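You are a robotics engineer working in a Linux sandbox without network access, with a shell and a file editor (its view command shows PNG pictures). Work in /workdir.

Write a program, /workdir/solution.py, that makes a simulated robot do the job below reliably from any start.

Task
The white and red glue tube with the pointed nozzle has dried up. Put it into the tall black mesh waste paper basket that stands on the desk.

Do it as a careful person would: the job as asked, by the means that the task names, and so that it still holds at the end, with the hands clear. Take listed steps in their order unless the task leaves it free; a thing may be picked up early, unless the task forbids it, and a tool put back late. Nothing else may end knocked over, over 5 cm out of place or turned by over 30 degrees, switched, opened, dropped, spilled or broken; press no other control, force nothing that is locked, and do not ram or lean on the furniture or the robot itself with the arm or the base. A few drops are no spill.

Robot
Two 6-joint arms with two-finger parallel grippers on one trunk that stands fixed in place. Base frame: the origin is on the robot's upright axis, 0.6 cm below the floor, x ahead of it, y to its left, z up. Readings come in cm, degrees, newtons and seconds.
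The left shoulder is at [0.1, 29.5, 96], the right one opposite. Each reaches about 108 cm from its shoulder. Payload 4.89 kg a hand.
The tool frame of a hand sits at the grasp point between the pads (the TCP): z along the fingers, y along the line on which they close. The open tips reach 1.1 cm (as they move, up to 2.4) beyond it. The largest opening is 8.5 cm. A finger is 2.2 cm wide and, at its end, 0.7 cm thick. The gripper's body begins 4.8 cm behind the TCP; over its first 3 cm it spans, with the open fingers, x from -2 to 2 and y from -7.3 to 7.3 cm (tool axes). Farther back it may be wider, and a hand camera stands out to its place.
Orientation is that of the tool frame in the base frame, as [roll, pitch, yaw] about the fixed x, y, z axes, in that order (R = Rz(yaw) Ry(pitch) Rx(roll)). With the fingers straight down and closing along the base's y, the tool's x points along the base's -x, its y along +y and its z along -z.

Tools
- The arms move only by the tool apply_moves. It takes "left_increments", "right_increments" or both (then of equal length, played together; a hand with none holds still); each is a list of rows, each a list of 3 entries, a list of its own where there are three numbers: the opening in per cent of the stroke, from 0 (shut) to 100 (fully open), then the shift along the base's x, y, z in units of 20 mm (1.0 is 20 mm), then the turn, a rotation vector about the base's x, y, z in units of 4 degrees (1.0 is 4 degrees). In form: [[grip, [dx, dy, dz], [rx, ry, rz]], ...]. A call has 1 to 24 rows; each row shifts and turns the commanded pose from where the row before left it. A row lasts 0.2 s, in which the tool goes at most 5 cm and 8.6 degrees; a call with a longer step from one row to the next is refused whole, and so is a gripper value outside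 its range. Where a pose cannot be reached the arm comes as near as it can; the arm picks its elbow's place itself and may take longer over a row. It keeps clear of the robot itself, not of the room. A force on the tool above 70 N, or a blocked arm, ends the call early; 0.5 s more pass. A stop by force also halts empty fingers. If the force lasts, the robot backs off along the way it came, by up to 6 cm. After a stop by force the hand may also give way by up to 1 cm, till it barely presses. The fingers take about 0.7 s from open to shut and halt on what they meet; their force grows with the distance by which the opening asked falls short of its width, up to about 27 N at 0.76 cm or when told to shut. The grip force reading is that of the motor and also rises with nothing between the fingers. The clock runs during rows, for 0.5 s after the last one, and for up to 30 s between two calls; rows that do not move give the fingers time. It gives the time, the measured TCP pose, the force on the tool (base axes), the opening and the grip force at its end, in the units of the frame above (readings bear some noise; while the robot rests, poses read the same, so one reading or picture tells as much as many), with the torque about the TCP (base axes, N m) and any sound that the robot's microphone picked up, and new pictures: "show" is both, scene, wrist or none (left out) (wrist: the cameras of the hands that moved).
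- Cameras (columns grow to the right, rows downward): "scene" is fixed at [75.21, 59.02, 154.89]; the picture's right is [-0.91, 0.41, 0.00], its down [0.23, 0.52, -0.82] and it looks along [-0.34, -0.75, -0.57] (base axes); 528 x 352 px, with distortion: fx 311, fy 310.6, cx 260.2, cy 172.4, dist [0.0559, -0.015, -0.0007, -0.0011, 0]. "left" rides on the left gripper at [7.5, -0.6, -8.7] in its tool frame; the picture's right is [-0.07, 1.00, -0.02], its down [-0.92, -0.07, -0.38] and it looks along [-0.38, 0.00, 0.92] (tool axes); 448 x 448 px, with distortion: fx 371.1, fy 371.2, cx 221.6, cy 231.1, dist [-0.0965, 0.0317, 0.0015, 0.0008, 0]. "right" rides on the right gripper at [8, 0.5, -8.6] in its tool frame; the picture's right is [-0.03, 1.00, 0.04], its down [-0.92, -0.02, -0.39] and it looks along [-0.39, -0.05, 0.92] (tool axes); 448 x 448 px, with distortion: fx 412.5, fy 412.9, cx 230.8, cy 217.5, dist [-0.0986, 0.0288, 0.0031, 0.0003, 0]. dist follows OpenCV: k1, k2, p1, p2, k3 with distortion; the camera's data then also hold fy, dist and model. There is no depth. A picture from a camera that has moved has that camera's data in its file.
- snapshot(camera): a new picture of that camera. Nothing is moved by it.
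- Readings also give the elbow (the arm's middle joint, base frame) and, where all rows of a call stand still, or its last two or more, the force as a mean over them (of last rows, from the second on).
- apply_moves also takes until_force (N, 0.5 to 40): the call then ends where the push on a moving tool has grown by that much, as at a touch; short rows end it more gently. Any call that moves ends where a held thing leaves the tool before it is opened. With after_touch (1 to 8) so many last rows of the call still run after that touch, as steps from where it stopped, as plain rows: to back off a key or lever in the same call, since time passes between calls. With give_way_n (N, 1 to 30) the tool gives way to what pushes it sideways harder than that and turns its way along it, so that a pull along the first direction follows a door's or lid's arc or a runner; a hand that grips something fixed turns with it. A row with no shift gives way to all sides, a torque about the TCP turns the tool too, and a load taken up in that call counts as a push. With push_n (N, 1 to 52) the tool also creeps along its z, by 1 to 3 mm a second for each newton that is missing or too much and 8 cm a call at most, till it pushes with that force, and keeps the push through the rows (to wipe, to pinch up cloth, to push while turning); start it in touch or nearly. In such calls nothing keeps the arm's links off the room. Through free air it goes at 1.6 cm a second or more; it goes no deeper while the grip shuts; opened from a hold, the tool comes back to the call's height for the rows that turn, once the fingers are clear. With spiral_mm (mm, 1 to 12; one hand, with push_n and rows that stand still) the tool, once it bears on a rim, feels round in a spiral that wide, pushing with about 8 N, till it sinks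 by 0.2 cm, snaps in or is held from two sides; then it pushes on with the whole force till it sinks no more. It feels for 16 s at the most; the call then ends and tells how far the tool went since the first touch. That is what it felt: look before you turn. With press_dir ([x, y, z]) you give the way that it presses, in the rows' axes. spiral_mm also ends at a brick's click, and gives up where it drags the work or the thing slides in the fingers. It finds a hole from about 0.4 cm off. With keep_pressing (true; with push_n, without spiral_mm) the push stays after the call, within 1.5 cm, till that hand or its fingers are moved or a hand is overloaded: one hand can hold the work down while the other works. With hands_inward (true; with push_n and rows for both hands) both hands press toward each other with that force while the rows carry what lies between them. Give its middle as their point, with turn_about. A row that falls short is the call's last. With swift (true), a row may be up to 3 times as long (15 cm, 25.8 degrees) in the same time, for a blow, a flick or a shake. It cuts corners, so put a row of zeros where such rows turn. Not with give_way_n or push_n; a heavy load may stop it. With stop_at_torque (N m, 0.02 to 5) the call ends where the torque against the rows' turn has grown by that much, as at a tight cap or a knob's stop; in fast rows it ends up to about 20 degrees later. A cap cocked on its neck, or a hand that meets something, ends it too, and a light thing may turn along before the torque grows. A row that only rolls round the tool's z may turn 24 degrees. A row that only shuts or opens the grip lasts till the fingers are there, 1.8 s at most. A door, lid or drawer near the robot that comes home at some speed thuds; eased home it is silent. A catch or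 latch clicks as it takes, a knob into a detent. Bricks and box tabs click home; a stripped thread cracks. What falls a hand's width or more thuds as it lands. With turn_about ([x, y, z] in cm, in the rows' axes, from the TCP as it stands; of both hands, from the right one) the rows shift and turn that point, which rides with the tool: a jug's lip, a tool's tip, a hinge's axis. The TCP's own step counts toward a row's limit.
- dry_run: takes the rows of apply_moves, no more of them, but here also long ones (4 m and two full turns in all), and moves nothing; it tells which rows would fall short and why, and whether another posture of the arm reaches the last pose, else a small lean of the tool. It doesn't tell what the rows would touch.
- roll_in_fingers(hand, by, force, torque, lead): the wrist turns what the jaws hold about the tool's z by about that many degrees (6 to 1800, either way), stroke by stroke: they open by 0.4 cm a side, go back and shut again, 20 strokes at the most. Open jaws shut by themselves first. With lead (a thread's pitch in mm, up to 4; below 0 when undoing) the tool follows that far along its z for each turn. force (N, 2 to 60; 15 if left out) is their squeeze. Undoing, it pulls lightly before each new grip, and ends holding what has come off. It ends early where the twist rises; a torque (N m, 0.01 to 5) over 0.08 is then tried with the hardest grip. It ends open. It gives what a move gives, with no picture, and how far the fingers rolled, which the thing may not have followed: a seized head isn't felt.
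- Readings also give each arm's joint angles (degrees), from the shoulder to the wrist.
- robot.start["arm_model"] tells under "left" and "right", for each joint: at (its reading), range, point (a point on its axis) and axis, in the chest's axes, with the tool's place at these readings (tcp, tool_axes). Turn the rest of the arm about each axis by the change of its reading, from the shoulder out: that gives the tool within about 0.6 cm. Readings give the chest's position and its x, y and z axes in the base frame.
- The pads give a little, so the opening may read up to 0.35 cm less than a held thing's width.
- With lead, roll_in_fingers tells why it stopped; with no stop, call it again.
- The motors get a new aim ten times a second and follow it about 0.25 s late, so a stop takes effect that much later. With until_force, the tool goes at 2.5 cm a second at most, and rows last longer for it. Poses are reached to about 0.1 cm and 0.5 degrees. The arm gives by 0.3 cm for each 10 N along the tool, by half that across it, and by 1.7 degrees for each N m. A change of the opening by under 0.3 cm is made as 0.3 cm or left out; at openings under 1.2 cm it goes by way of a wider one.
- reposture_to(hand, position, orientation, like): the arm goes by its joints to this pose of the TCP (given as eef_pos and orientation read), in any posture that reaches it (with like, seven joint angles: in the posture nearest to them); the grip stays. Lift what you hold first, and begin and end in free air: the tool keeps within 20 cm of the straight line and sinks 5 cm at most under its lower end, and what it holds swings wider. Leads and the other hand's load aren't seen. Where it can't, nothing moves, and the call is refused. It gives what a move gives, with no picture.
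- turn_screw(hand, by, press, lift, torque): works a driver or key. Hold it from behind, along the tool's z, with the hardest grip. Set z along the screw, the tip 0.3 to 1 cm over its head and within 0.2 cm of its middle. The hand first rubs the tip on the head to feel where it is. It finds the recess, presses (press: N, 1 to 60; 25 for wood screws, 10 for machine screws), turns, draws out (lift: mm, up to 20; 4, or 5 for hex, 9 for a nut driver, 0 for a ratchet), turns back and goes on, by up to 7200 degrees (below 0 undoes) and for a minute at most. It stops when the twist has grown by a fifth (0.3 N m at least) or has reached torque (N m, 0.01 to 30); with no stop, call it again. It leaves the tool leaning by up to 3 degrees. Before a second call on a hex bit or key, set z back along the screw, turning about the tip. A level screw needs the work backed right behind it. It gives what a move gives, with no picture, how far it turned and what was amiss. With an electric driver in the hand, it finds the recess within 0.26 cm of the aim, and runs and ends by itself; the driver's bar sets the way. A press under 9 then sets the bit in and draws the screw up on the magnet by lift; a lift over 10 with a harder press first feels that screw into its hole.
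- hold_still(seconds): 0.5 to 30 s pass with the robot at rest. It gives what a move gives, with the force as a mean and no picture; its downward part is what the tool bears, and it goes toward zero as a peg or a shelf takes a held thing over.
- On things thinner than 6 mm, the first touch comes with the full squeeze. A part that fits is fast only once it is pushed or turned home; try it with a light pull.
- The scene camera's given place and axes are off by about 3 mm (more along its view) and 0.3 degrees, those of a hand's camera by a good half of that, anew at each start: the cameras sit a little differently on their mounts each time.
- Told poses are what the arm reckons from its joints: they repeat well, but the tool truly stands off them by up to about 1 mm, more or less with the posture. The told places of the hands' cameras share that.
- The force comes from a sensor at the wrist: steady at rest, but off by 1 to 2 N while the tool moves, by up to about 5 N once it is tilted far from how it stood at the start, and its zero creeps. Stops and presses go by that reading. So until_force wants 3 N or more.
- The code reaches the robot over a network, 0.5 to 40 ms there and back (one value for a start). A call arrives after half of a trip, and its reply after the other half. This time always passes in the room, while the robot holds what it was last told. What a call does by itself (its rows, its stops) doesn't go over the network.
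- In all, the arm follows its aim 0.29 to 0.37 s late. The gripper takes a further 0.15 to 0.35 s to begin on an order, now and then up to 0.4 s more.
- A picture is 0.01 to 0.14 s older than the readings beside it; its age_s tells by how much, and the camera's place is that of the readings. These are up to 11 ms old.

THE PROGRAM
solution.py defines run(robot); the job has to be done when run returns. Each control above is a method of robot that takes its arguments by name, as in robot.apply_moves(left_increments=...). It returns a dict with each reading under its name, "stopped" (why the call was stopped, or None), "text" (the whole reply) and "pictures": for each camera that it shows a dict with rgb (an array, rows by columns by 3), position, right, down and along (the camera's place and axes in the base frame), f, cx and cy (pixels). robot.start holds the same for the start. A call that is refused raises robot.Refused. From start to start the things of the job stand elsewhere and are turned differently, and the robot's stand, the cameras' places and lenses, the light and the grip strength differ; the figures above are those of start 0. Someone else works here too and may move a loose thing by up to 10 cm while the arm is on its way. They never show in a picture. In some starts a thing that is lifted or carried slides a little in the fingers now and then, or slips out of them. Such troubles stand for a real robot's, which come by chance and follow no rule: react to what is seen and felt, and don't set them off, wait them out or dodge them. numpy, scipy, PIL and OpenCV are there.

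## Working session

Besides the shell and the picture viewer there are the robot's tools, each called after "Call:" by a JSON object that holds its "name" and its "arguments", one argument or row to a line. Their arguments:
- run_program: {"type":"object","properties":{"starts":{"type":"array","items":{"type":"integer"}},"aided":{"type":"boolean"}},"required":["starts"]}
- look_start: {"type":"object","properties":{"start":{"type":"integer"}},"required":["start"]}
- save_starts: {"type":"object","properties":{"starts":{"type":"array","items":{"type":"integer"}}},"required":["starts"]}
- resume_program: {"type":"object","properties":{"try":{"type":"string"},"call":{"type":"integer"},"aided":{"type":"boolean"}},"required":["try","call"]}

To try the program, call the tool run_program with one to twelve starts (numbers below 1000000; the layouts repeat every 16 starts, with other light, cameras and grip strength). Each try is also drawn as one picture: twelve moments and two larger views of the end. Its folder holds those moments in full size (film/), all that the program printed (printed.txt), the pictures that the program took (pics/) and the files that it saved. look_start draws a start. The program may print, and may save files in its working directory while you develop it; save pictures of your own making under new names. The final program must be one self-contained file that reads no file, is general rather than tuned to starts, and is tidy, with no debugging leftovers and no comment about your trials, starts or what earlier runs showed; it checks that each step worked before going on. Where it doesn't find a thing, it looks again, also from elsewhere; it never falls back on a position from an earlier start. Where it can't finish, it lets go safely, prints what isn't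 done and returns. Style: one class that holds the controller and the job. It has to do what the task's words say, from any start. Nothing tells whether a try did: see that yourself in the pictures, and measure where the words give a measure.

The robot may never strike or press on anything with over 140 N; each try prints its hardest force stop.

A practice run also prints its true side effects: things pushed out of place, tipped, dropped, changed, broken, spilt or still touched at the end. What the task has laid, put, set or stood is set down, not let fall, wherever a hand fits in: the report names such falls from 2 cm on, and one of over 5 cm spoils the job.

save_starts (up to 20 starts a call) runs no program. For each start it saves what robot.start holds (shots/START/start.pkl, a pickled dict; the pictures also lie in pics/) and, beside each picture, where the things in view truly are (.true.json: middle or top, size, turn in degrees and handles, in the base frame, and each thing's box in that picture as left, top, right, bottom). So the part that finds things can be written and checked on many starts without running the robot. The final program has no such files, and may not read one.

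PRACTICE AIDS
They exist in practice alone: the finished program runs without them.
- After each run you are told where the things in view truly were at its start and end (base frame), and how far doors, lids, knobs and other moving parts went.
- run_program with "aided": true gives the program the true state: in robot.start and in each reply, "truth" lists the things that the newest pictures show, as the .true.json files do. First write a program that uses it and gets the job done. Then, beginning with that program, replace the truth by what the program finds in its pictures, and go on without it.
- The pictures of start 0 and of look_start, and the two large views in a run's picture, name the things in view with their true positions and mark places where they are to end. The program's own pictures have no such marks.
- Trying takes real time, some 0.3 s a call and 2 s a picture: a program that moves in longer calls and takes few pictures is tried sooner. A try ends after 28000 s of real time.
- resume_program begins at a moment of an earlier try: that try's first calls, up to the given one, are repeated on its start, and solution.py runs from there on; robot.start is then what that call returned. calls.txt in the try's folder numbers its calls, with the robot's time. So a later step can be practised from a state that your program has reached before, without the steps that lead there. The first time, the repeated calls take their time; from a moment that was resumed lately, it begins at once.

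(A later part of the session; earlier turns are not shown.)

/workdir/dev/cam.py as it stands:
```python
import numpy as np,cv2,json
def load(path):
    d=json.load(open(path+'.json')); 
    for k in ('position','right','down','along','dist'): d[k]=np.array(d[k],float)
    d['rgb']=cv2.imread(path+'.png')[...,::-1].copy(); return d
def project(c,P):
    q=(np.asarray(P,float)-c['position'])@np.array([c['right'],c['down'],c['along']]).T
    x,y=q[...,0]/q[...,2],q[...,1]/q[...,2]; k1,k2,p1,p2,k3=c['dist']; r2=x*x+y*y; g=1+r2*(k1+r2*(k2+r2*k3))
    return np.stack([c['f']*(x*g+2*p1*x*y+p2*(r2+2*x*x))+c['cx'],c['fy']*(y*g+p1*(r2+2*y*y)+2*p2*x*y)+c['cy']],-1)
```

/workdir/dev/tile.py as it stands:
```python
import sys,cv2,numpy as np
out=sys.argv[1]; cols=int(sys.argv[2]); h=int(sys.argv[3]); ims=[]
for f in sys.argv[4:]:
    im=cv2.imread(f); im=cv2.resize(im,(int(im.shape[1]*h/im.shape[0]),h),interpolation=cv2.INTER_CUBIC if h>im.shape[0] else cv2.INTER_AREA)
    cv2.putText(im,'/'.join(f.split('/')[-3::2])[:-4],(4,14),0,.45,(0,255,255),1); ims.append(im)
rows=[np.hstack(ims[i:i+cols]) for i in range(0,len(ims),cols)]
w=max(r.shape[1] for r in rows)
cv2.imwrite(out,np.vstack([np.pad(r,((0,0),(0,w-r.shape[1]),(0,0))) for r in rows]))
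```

```bash
cd /workdir; for s in 3 14 15; do echo $s; cut -c1-330 runs/005_start$s/log.txt | sed 's/stopped in row.*got/STOP/' | tail -10; done; ls runs/005_start3/pics; python3 dev/tile.py dev/a.png 2 480 runs/005_start10/film/09* runs/005_start5/film/09* runs/005_start14/film/09* runs/005_start15/film/09*
```

```text
3
GO left [57.24 15.07 82.5 ] -> 7.8 [57.28, 15.1, 82.51] [-180.0, -0.1, -124.7] [-0.3, 0.0, -0.1] 5.12 0.0 [14.3, 25.8, 0.0, 108.9, 134.6, 89.9, 69.6] None None [('glue', [58.1, 16.3, 77.2], 145.0, 7), ('wast', [51.8, -19.7, 91.5], -27.0, 0)]
GO left [57.24 15.07 77.5 ] -> 10.8 [57.32, 15.09, 78.56] [-180.0, -0.1, -124.7] [0.2, 0.3, 0.2] 5.12 0.2 [14.3, 30.0, 0.0, 110.1, 140.1, 89.9, 69.6] STOP None [('glue', [58
GO left [57.32 15.09 79.06] -> 11.6 [57.3, 15.1, 79.02] [-180.0, -0.1, -124.7] [0.1, 0.2, -0.8] 5.12 0.0 [14.3, 29.4, 0.0, 110.0, 139.5, 89.9, 69.6] None None [('glue', [58.1, 16.3, 77.2], 145.0, 7), ('wast', [51.8, -19.7, 91.5], -27.0, 0)]
GO left [57.3  15.1  79.02] -> 13.2 [57.27, 15.02, 79.07] [180.0, 0.1, -124.9] [-0.4, -0.4, 1.2] 1.36 83.5 [14.4, 29.4, 0.0, 110.0, 139.5, 90.1, 69.5] None None [('glue', [58.2, 16.3, 77.2], 145.0, 7), ('wast', [51.8, -19.7, 91.5], -27.0, 0)]
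GO left [ 57.24  15.07 114.6 ] -> 15.6 [57.22, 15.2, 114.61] [180.0, 0.1, -124.9] [0.3, 0.7, -1.0] 1.24 84.1 [14.3, 9.6, 0.0, 79.1, 88.7, 90.1, 69.4] None None [('glue', [58.1, 16.5, 112.7], 145.0, 7), ('wast', [51.8, -19.7, 91.5], -27.0, 0)]
GO left [ 51.8 -19.7 118.6] -> 18.5 [51.84, -19.74, 118.56] [179.8, 0.1, 149.7] [0.0, 0.3, -0.8] 1.24 83.7 [43.4, 45.7, 0.0, 18.5, 64.3, 90.2, 13.2] None None [('glue', [53.2, -20.5, 116.6], 60.0, 7), ('wast', [51.8, -19.7, 91.5], -27.0, 0)]
GO left [ 53.7 -20.8 110.6] -> 19.7 [53.77, -20.76, 110.6] [179.9, 0.1, 149.8] [0.1, -0.1, -0.7] 1.24 83.3 [43.0, 43.7, 0.0, 34.5, 78.3, 90.2, 12.8] None None [('glue', [55.1, -21.5, 108.7], 60.0, 7), ('wast', [51.8, -19.7, 91.5], -27.0, 0)]
GO left [ 53.7 -20.8  87.6] -> 22.7 [53.8, -20.84, 88.09] [179.9, 0.6, 149.9] [0.0, 0.2, -0.3] 1.24 83.7 [43.0, 46.2, 0.0, 63.4, 110.2, 90.2, 12.9] None None [('glue', [55.2, -21.6, 86.2], 60.0, 6), ('wast', [51.8, -19.6, 91.6], -27.0, 0)]
GO left [ 53.8  -20.84  88.09] -> 24.1 [53.78, -20.8, 88.08] [-179.9, 0.5, 150.0] [0.3, 0.2, 0.2] 4.28 0.1 [43.0, 46.2, 0.0, 63.6, 110.3, 90.1, 12.9] None None [('glue', [55.0, -20.7, 77.7], 56.0, 6), ('wast', [51.9, -19.6, 91.6], -27.0, 1)]
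GO left [ 53.7 -20.8 118.6] -> 26.6 [53.5, -20.69, 118.04] [180.0, 0.3, 149.9] [0.6, 0.2, -0.1] 4.28 0.1 [43.1, 55.0, 0.0, 1.1, 56.4, 90.0, 13.0] None None [('glue', [55.1, -20.7, 77.6], 57.0, 7), ('wast', [51.9, -19.7, 91.5], -26.0, 0)]
14
GO left [40.41 25.47 82.  ] -> 7.4 [40.47, 25.51, 82.05] [-179.9, 0.0, -175.0] [0.3, -0.2, -0.5] 5.11 0.0 [5.0, 4.5, 0.0, 140.6, 145.0, 89.9, 10.0] None None [('glue', [41.9, 25.6, 76.8], 95.0, 7), ('wast', [51.4, -23.9, 90.6], -177.0, 0)]
GO left [40.41 25.47 77.  ] -> 10.4 [40.53, 25.5, 78.06] [-179.9, -0.1, -175.0] [0.4, -0.4, 0.5] 5.11 0.2 [4.9, 11.9, 0.0, 142.3, 154.2, 89.9, 9.9] STOP None [('glue', [41.9
GO left [40.53 25.5  78.56] -> 11.2 [40.49, 25.5, 78.56] [-179.8, -0.1, -175.0] [0.5, 0.1, -0.2] 5.11 0.0 [4.9, 10.9, 0.0, 142.2, 153.0, 89.8, 9.9] None None [('glue', [41.9, 25.6, 76.8], 95.0, 7), ('wast', [51.4, -23.9, 90.6], -177.0, 0)]
GO left [40.49 25.5  78.56] -> 12.9 [40.5, 25.5, 78.61] [-179.8, -0.1, -175.0] [0.6, 0.0, 1.3] 1.63 90.5 [4.9, 10.8, 0.0, 142.2, 152.9, 89.8, 9.9] None None [('glue', [41.9, 25.6, 76.8], 96.0, 6), ('wast', [51.4, -23.9, 90.6], -177.0, 0)]
GO left [ 40.41  25.47 113.2 ] -> 15.4 [40.38, 25.45, 113.16] [-179.8, -0.2, -175.0] [0.5, -0.2, -1.0] 1.61 90.8 [5.0, -18.4, 0.0, 106.9, 88.3, 89.8, 10.0] None None [('glue', [41.8, 25.6, 111.4], 95.0, 7), ('wast', [51.4, -23.9, 90.6], -177.0, 0)]
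GO left [ 51.4 -23.9 117.2] -> 18.9 [51.19, -23.18, 116.98] [179.9, 0.3, 150.5] [1.1, 0.0, -0.7] 1.51 90.8 [45.6, 54.9, 0.0, 3.3, 58.5, 90.2, 16.1] None None [('glue', [52.9, -24.2, 115.3], 60.0, 8), ('wast', [51.4, -23.9, 90.6], -177.0, 0)]
GO left [ 53.3 -25.  109.2] -> 20.2 [53.34, -24.91, 109.26] [179.9, 0.4, 150.6] [0.6, -0.3, -0.8] 1.51 90.6 [45.4, 51.0, 0.0, 23.2, 74.5, 90.2, 16.0] None None [('glue', [55.1, -26.0, 107.6], 60.0, 8), ('wast', [51.4, -23.9, 90.6], -177.0, 0)]
GO left [ 53.3 -25.   86.2] -> 23.3 [53.52, -25.16, 86.87] [-180.0, 0.9, 150.6] [0.9, -0.2, -0.6] 1.51 90.7 [45.4, 51.7, 0.0, 55.2, 107.8, 90.2, 16.0] None None [('glue', [55.3, -26.2, 85.2], 60.0, 7), ('wast', [51.4, -23.8, 90.7], -177.0, 0)]
GO left [ 53.52 -25.16  86.87] -> 24.5 [53.44, -25.17, 86.85] [-179.8, 0.9, 150.6] [0.4, -0.3, -0.5] 4.25 0.1 [45.4, 51.6, 0.0, 55.4, 107.9, 90.1, 16.0] None None [('glue', [56.0, -23.0, 77.3], -128.0, 174), ('wast', [51.4, -23.7, 90.7], -177.0, 0)]
GO left [ 53.3 -25.  117.2] -> 26.8 [53.11, -24.86, 113.19] [-179.9, 0.5, 150.6] [0.0, -0.8, -0.4] 4.25 0.1 [45.4, 58.7, 0.0, 1.9, 61.1, 90.1, 16.0] None None [('glue', [56.0, -23.0, 77.2], -128.0, 173), ('wast', [51.4, -23.9, 90.6], -177.0, 0)]
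15
GO left [5.119e+01 7.000e-02 8.140e+01] -> 7.5 [51.13, 0.06, 81.37] [180.0, -0.1, 175.0] [0.6, 0.3, 0.2] 5.12 0.1 [30.3, 30.7, 0.0, 102.7, 133.4, 90.0, 25.3] None None [('glue', [49.7, 0.2, 76.1], -95.0, 7), ('wast', [54.1, -24.8, 90.5], 176.0, 0)]
GO left [5.119e+01 7.000e-02 7.640e+01] -> 10.6 [51.16, 0.06, 77.42] [180.0, 0.0, 175.0] [0.2, 0.1, 1.3] 5.12 0.0 [30.3, 34.7, 0.0, 103.8, 138.4, 90.0, 25.3] STOP None [('gl
GO left [5.116e+01 6.000e-02 7.792e+01] -> 11.4 [51.16, 0.04, 77.92] [180.0, 0.0, 175.0] [0.3, 0.9, -0.9] 5.12 0.0 [30.3, 34.1, 0.0, 103.7, 137.9, 90.0, 25.3] None None [('glue', [49.7, 0.2, 76.1], -95.0, 7), ('wast', [54.1, -24.8, 90.5], 176.0, 0)]
GO left [5.116e+01 4.000e-02 7.792e+01] -> 13.4 [51.16, 0.04, 77.95] [180.0, 0.0, 175.0] [0.1, 0.9, -0.2] 2.16 27.6 [30.3, 34.1, 0.0, 103.7, 137.8, 90.0, 25.3] None None [('glue', [49.7, 0.1, 76.1], -96.0, 6), ('wast', [54.1, -24.8, 90.5], 176.0, 0)]
GO left [5.119e+01 7.000e-02 1.136e+02] -> 15.8 [51.12, 0.09, 113.57] [180.0, 0.0, 175.0] [1.2, 0.4, -1.0] 2.16 27.9 [30.3, 14.9, 0.0, 74.1, 89.0, 90.0, 25.3] None None [('glue', [49.6, 0.2, 111.8], -96.0, 6), ('wast', [54.1, -24.8, 90.5], 176.0, 0)]
GO left [ 54.1 -24.8 117.6] -> 18.0 [53.69, -21.38, 116.97] [-179.9, 0.2, 153.5] [0.3, 0.3, -0.5] 2.16 27.6 [43.3, 55.9, 0.0, 1.3, 57.3, 89.9, 16.8] None None [('glue', [52.4, -20.8, 115.1], -118.0, 7), ('wast', [54.1, -24.8, 90.5], 176.0, 0)]
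GO left [ 56.  -25.9 109.6] -> 19.4 [55.42, -24.73, 111.14] [-179.9, 0.6, 153.5] [-0.5, 0.5, 0.2] 2.16 28.0 [44.2, 60.5, 0.0, 1.7, 62.9, 90.1, 17.7] None None [('glue', [54.1, -24.1, 109.3], -118.0, 7), ('wast', [54.1, -24.8, 90.5], 176.0, 0)]
GO left [ 56.  -25.9  86.6] -> 22.6 [56.0, -25.92, 86.78] [-179.8, 0.9, 153.5] [-0.1, 1.0, -0.1] 2.16 27.9 [44.5, 55.1, 0.0, 48.9, 104.9, 90.0, 18.0] None None [('glue', [54.7, -25.3, 85.0], -118.0, 7), ('wast', [54.2, -24.8, 90.5], 177.0, 0)]
GO left [ 56.   -25.92  86.78] -> 23.9 [55.95, -25.9, 86.74] [-179.8, 0.5, 153.5] [-0.1, 0.9, 0.5] 4.32 0.0 [44.5, 55.3, 0.0, 48.6, 104.4, 90.0, 18.0] None None [('glue', [53.7, -27.2, 76.5], -119.0, 7), ('wast', [54.2, -24.8, 90.5], 177.0, 0)]
GO left [ 56.  -25.9 117.6] -> 25.8 [55.92, -25.82, 109.21] [-179.7, 0.9, 153.5] [0.1, -0.1, 0.1] 4.32 0.1 [44.5, 61.9, 0.0, 2.0, 64.9, 90.0, 18.0] None None [('glue', [53.7, -27.2, 76.5], -119.0, 7), ('wast', [54.2, -24.9, 90.5], 177.0, 0)]
000_left.json
000_left.png
000_right.json
000_right.png
000_scene.json
000_scene.png
001_right.json
001_right.png
002_left.json
002_left.png
003_left.json
003_left.png
003_scene.json
003_scene.png
004_left.json
004_left.png
006_left.json
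006_left.png
009_left.json
009_left.png
009_scene.json
009_scene.png
010_left.json
010_left.png
010_scene.json
010_scene.png
011_right.json
011_right.png
012_left.json
012_left.png
013_left.json
013_left.png
014_left.json
014_left.png
016_left.json
016_left.png
016_scene.json
016_scene.png
```

View /workdir/dev/a.png

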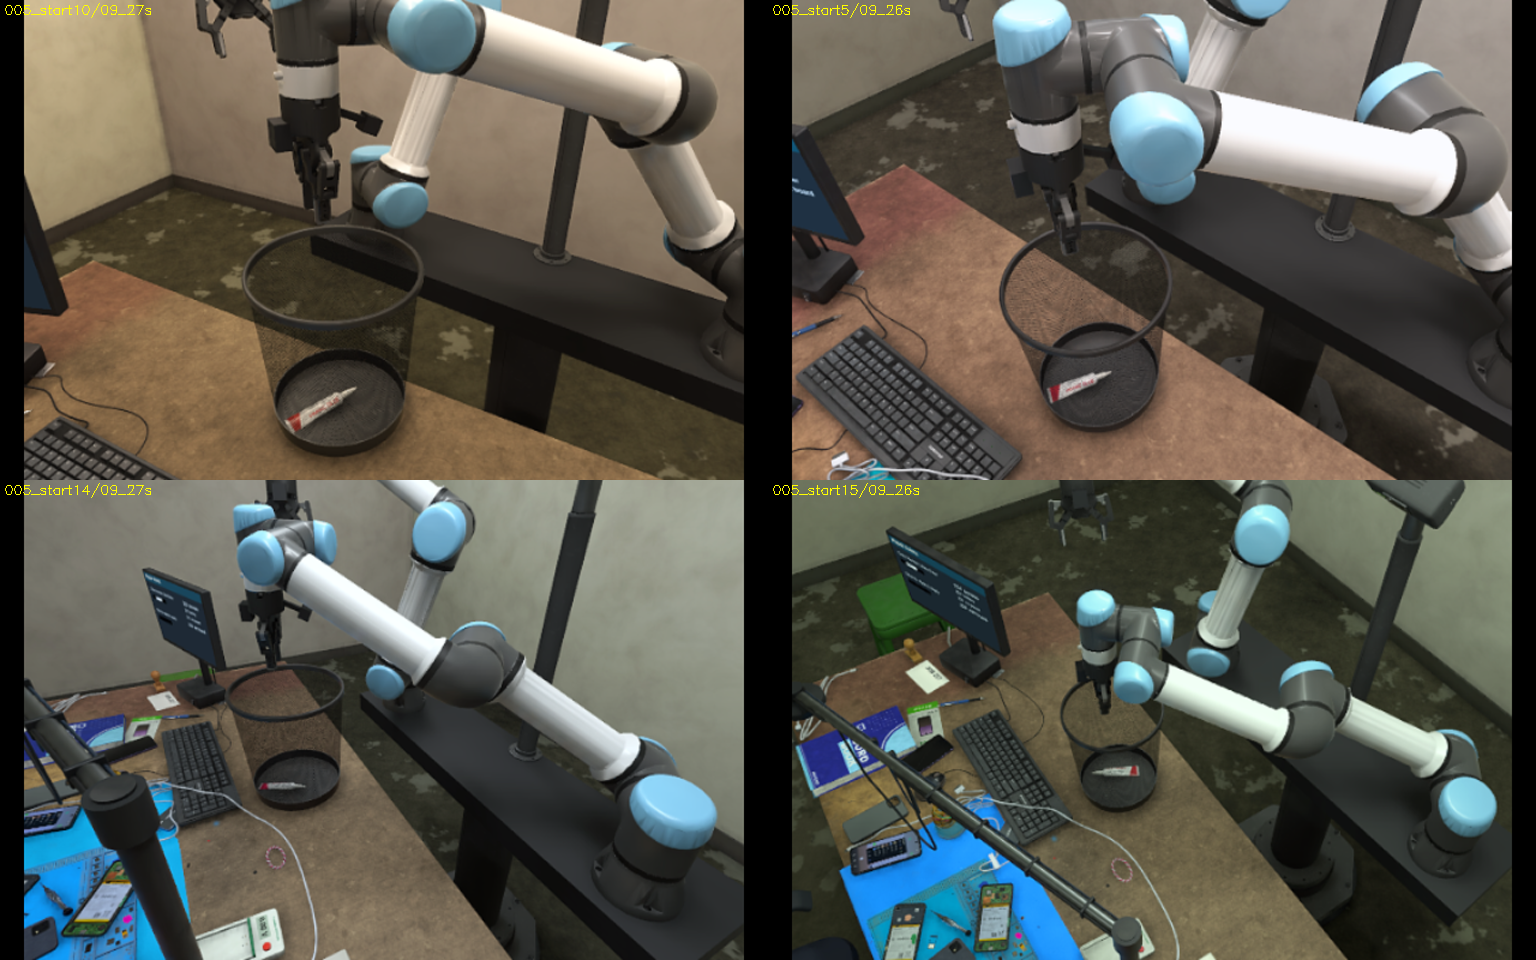

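```bash
cd /workdir; mkdir -p dev/data; for s in 3 5 10 13 14 15; do mkdir -p dev/data/a$s; cp -r runs/005_start$s/pics/* runs/005_start$s/log.txt dev/data/a$s/; done; mkdir -p dev/data/a0; cp runs/002_start0/pics/* dev/data/a0; R=runs/005_start; python3 dev/tile.py dev/a.png 4 380 ${R}3/pics/006_left.png ${R}3/pics/009_left.png ${R}3/pics/011_right.png ${R}3/pics/010_left.png ${R}14/pics/009_left.png ${R}14/pics/014_left.png ${R}14/pics/011_right.png ${R}10/pics/004_left.png
```

```text
(no output)
```

View /workdir/dev/a.png

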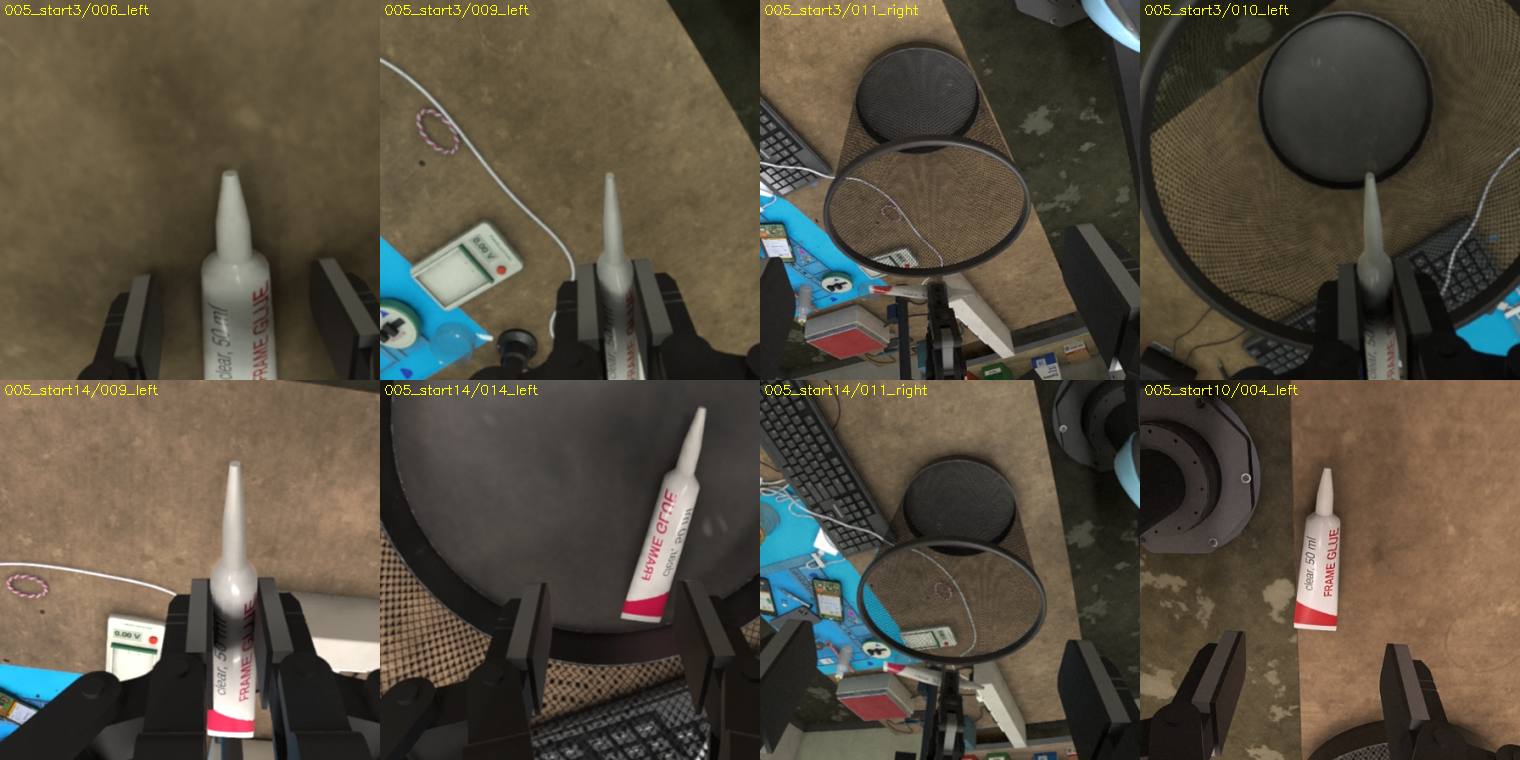

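```bash
cd /workdir; cat > dev/prof.py <<'E'
from cam import *
out=[]
for path,cen,yaw,L in (('dev/data/a0/015_left',[52.8,14.1,77.3],-143,12.8),('dev/data/a10/003_left',[42.6,11.7,76.6],2,13.2),('dev/data/a13/003_left',[41.5,26.7,76.1],177,11.9)):
    c=load(path); a=np.radians(yaw+90); t=np.radians(7)
    u=np.array([np.cos(a)*np.cos(t),np.sin(a)*np.cos(t),np.sin(t)]); v=np.array([-np.sin(a),np.cos(a),0])
    S=70;k=L/12.5
    U,V=np.meshgrid(np.arange(-7*S,7*S)/S,np.arange(-2*S,2*S)/S)
    uv=project(c,np.array(cen)+k*U[...,None]*u+k*V[...,None]*v).astype('f')
    im=cv2.remap(c['rgb'],uv[...,0],uv[...,1],cv2.INTER_CUBIC)[...,::-1].copy()
    for x in range(-7,7):
        cv2.line(im,((x+7)*S,0),((x+7)*S,2000),(0,200,255),1); cv2.putText(im,str(x),((x+7)*S+2,12),0,.4,(255,255,255))
    for z in range(4): cv2.line(im,(0,z*S),(2000,z*S),(0,200,255),1)
    out.append(im)
cv2.imwrite('dev/a.png',np.vstack(out))
E
python3 dev/prof.py
```

```text
Traceback (most recent call last):
  File "/workdir/dev/prof.py", line 4, in <module>
    c=load(path); a=np.radians(yaw+90); t=np.radians(7)
  File "/workdir/dev/cam.py", line 3, in load
    d=json.load(open(path+'.json'));
                ~~~~^^^^^^^^^^^^^^
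FileNotFoundError: [Errno 2] No such file or directory: 'dev/data/a10/003_left.json'
```

View /workdir/dev/a.png

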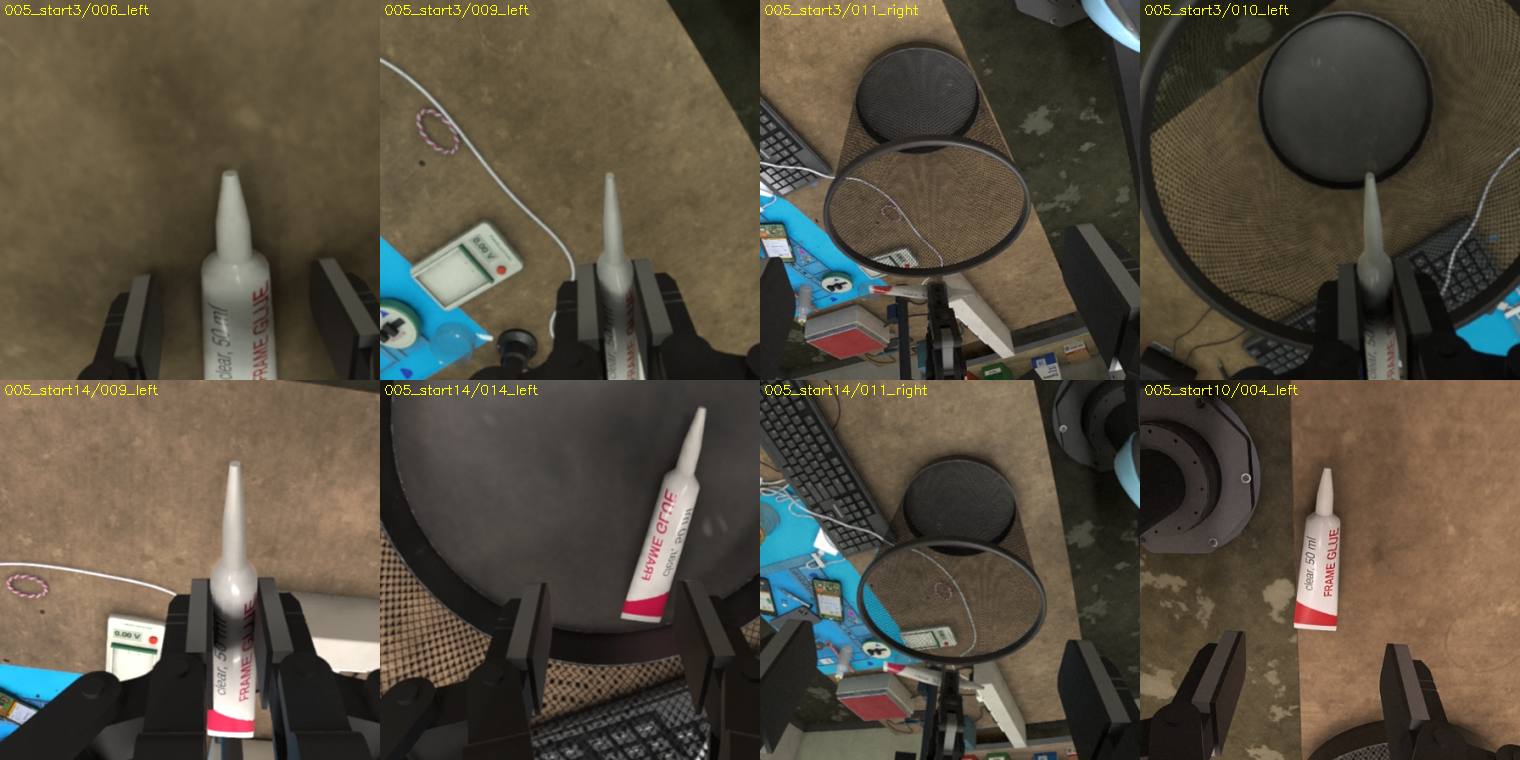

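Call:
{"name": "save_starts", "arguments": {
  "starts": [36,37,38,39,40,41,42,43,44,45,46,47,48,49,50,51,52,53,54,55]
}}

```text
shots/36: start.pkl, pics/000_scene.true.json, pics/000_right.true.json, pics/000_left.true.json
shots/37: start.pkl, pics/000_scene.true.json, pics/000_right.true.json, pics/000_left.true.json
shots/38: start.pkl, pics/000_scene.true.json, pics/000_right.true.json, pics/000_left.true.json
shots/39: start.pkl, pics/000_scene.true.json, pics/000_right.true.json, pics/000_left.true.json
shots/40: start.pkl, pics/000_scene.true.json, pics/000_right.true.json, pics/000_left.true.json
shots/41: start.pkl, pics/000_scene.true.json, pics/000_right.true.json, pics/000_left.true.json
shots/42: start.pkl, pics/000_scene.true.json, pics/000_right.true.json, pics/000_left.true.json
shots/43: start.pkl, pics/000_scene.true.json, pics/000_right.true.json, pics/000_left.true.json
shots/44: start.pkl, pics/000_scene.true.json, pics/000_right.true.json, pics/000_left.true.json
shots/45: start.pkl, pics/000_scene.true.json, pics/000_right.true.json, pics/000_left.true.json
shots/46: start.pkl, pics/000_scene.true.json, pics/000_right.true.json, pics/000_left.true.json
shots/47: start.pkl, pics/000_scene.true.json, pics/000_right.true.json, pics/000_left.true.json
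shots/48: start.pkl, pics/000_scene.true.json, pics/000_right.true.json, pics/000_left.true.json
shots/49: start.pkl, pics/000_scene.true.json, pics/000_right.true.json, pics/000_left.true.json
shots/50: start.pkl, pics/000_scene.true.json, pics/000_right.true.json, pics/000_left.true.json
shots/51: start.pkl, pics/000_scene.true.json, pics/000_right.true.json, pics/000_left.true.json
shots/52: start.pkl, pics/000_scene.true.json, pics/000_right.true.json, pics/000_left.true.json
shots/53: start.pkl, pics/000_scene.true.json, pics/000_right.true.json, pics/000_left.true.json
shots/54: start.pkl, pics/000_scene.true.json, pics/000_right.true.json, pics/000_left.true.json
shots/55: start.pkl, pics/000_scene.true.json, pics/000_right.true.json, pics/000_left.true.json
```

Call:
{"name": "save_starts", "arguments": {
  "starts": [56,57,58,59,60,61,62,63,64,65,66,67,68,69,70,71,72,73,74,75]
}}

```text
shots/56: start.pkl, pics/000_scene.true.json, pics/000_right.true.json, pics/000_left.true.json
shots/57: start.pkl, pics/000_scene.true.json, pics/000_right.true.json, pics/000_left.true.json
shots/58: start.pkl, pics/000_scene.true.json, pics/000_right.true.json, pics/000_left.true.json
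shots/59: start.pkl, pics/000_scene.true.json, pics/000_right.true.json, pics/000_left.true.json
shots/60: start.pkl, pics/000_scene.true.json, pics/000_right.true.json, pics/000_left.true.json
shots/61: start.pkl, pics/000_scene.true.json, pics/000_right.true.json, pics/000_left.true.json
shots/62: start.pkl, pics/000_scene.true.json, pics/000_right.true.json, pics/000_left.true.json
shots/63: start.pkl, pics/000_scene.true.json, pics/000_right.true.json, pics/000_left.true.json
shots/64: start.pkl, pics/000_scene.true.json, pics/000_right.true.json, pics/000_left.true.json
shots/65: start.pkl, pics/000_scene.true.json, pics/000_right.true.json, pics/000_left.true.json
shots/66: start.pkl, pics/000_scene.true.json, pics/000_right.true.json, pics/000_left.true.json
shots/67: start.pkl, pics/000_scene.true.json, pics/000_right.true.json, pics/000_left.true.json
shots/68: start.pkl, pics/000_scene.true.json, pics/000_right.true.json, pics/000_left.true.json
shots/69: start.pkl, pics/000_scene.true.json, pics/000_right.true.json, pics/000_left.true.json
shots/70: start.pkl, pics/000_scene.true.json, pics/000_right.true.json, pics/000_left.true.json
shots/71: start.pkl, pics/000_scene.true.json, pics/000_right.true.json, pics/000_left.true.json
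shots/72: start.pkl, pics/000_scene.true.json, pics/000_right.true.json, pics/000_left.true.json
shots/73: start.pkl, pics/000_scene.true.json, pics/000_right.true.json, pics/000_left.true.json
shots/74: start.pkl, pics/000_scene.true.json, pics/000_right.true.json, pics/000_left.true.json
shots/75: start.pkl, pics/000_scene.true.json, pics/000_right.true.json, pics/000_left.true.json
```

```bash
cd /workdir; ls dev/data/a13/*png | xargs -n1 basename | tr '\n' ' '; sed -i 's#a10/003_left#a10/004_left#' dev/prof.py; [ -f dev/data/a13/003_left.png ] || sed -i 's#a13/003_left#a13/004_left#' dev/prof.py; rm dev/a.png; python3 dev/prof.py
```

```text
000_left.png 000_right.png 000_scene.png 001_right.png 002_left.png 004_left.png 004_scene.png 005_left.png 007_left.png 010_left.png 010_scene.png 011_left.png 011_scene.png 012_right.png 013_left.png 014_left.png 015_left.png 017_left.png 017_scene.png 
```

View /workdir/dev/a.png

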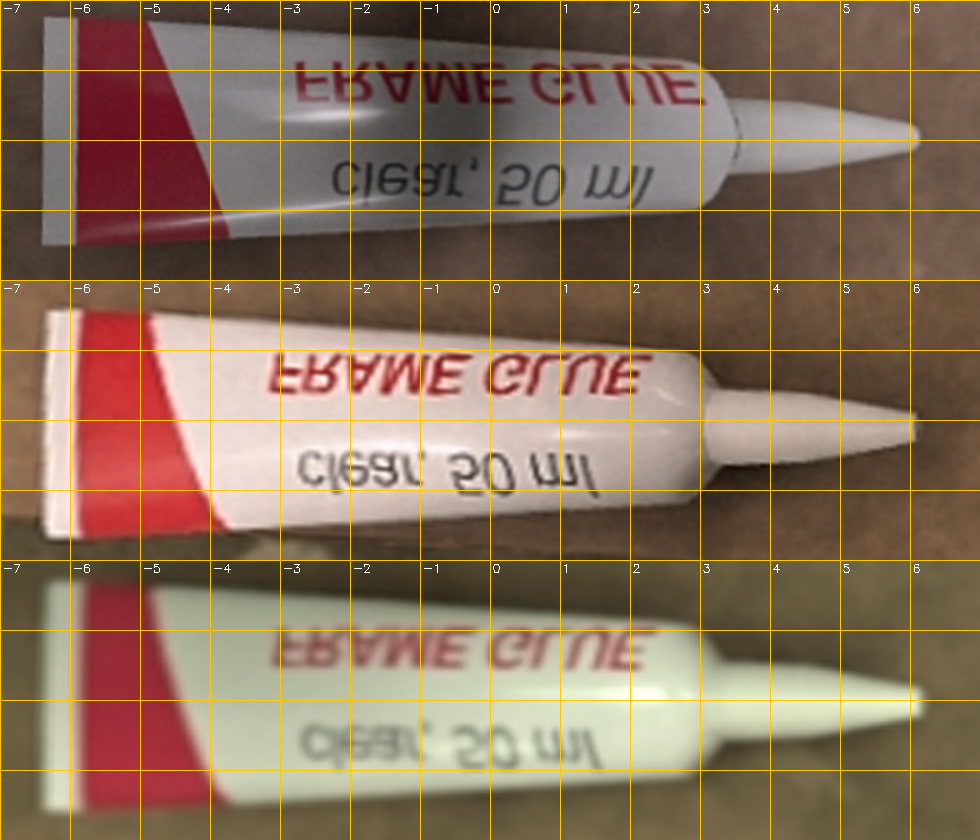

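```bash
cd /workdir; cat > dev/bprof.py <<'E'
from cam import *
import pickle
out=[]
for s,path in ((3,'dev/data/a3/001_right'),(14,'dev/data/a14/000_right'),(15,'dev/data/a15/000_right'),(2,'shots/2/pics/000_right')):
    c=load(path); b=[t for t in json.load(open(f'shots/{s}/pics/000_right.true.json'))['things'] if 'basket' in t['name']][0]
    R=b['size'][0]/2; z0,z1=b['foot_top_z']
    a=np.radians(np.arange(0,360,.36)); e=np.stack([np.cos(a),np.sin(a),a*0],-1); T=np.stack([-np.sin(a),np.cos(a),a*0],-1)
    P=np.array(b['centre'][:2]+[z1-.5])+(R-.5)*e
    n=np.cross(T,c['position']-P); n/=np.linalg.norm(n,axis=1,keepdims=True)
    o=np.arange(-60,60)/40
    for Q,marks in ((P[None]+o[:,None,None]*n[None],(40,80)),(np.array(b['centre'][:2]+[z0])+(9+o[:,None,None]*2)*e[None],(20,40,60,80,100))):
        uv=project(c,Q).astype('f'); im=cv2.remap(c['rgb'],uv[...,0],uv[...,1],cv2.INTER_CUBIC)[...,::-1].copy()
        im=(255*(im/255.)**.6).astype('u1')
        for m in marks: im[m,::4]=(0,255,255)
        im[0]=255
        out.append(im)
    print(s,R)
cv2.imwrite('dev/a.png',np.vstack(out))
E
python3 dev/bprof.py
```

```text
3 13.6
14 13.75
15 12.35
2 12.35
```

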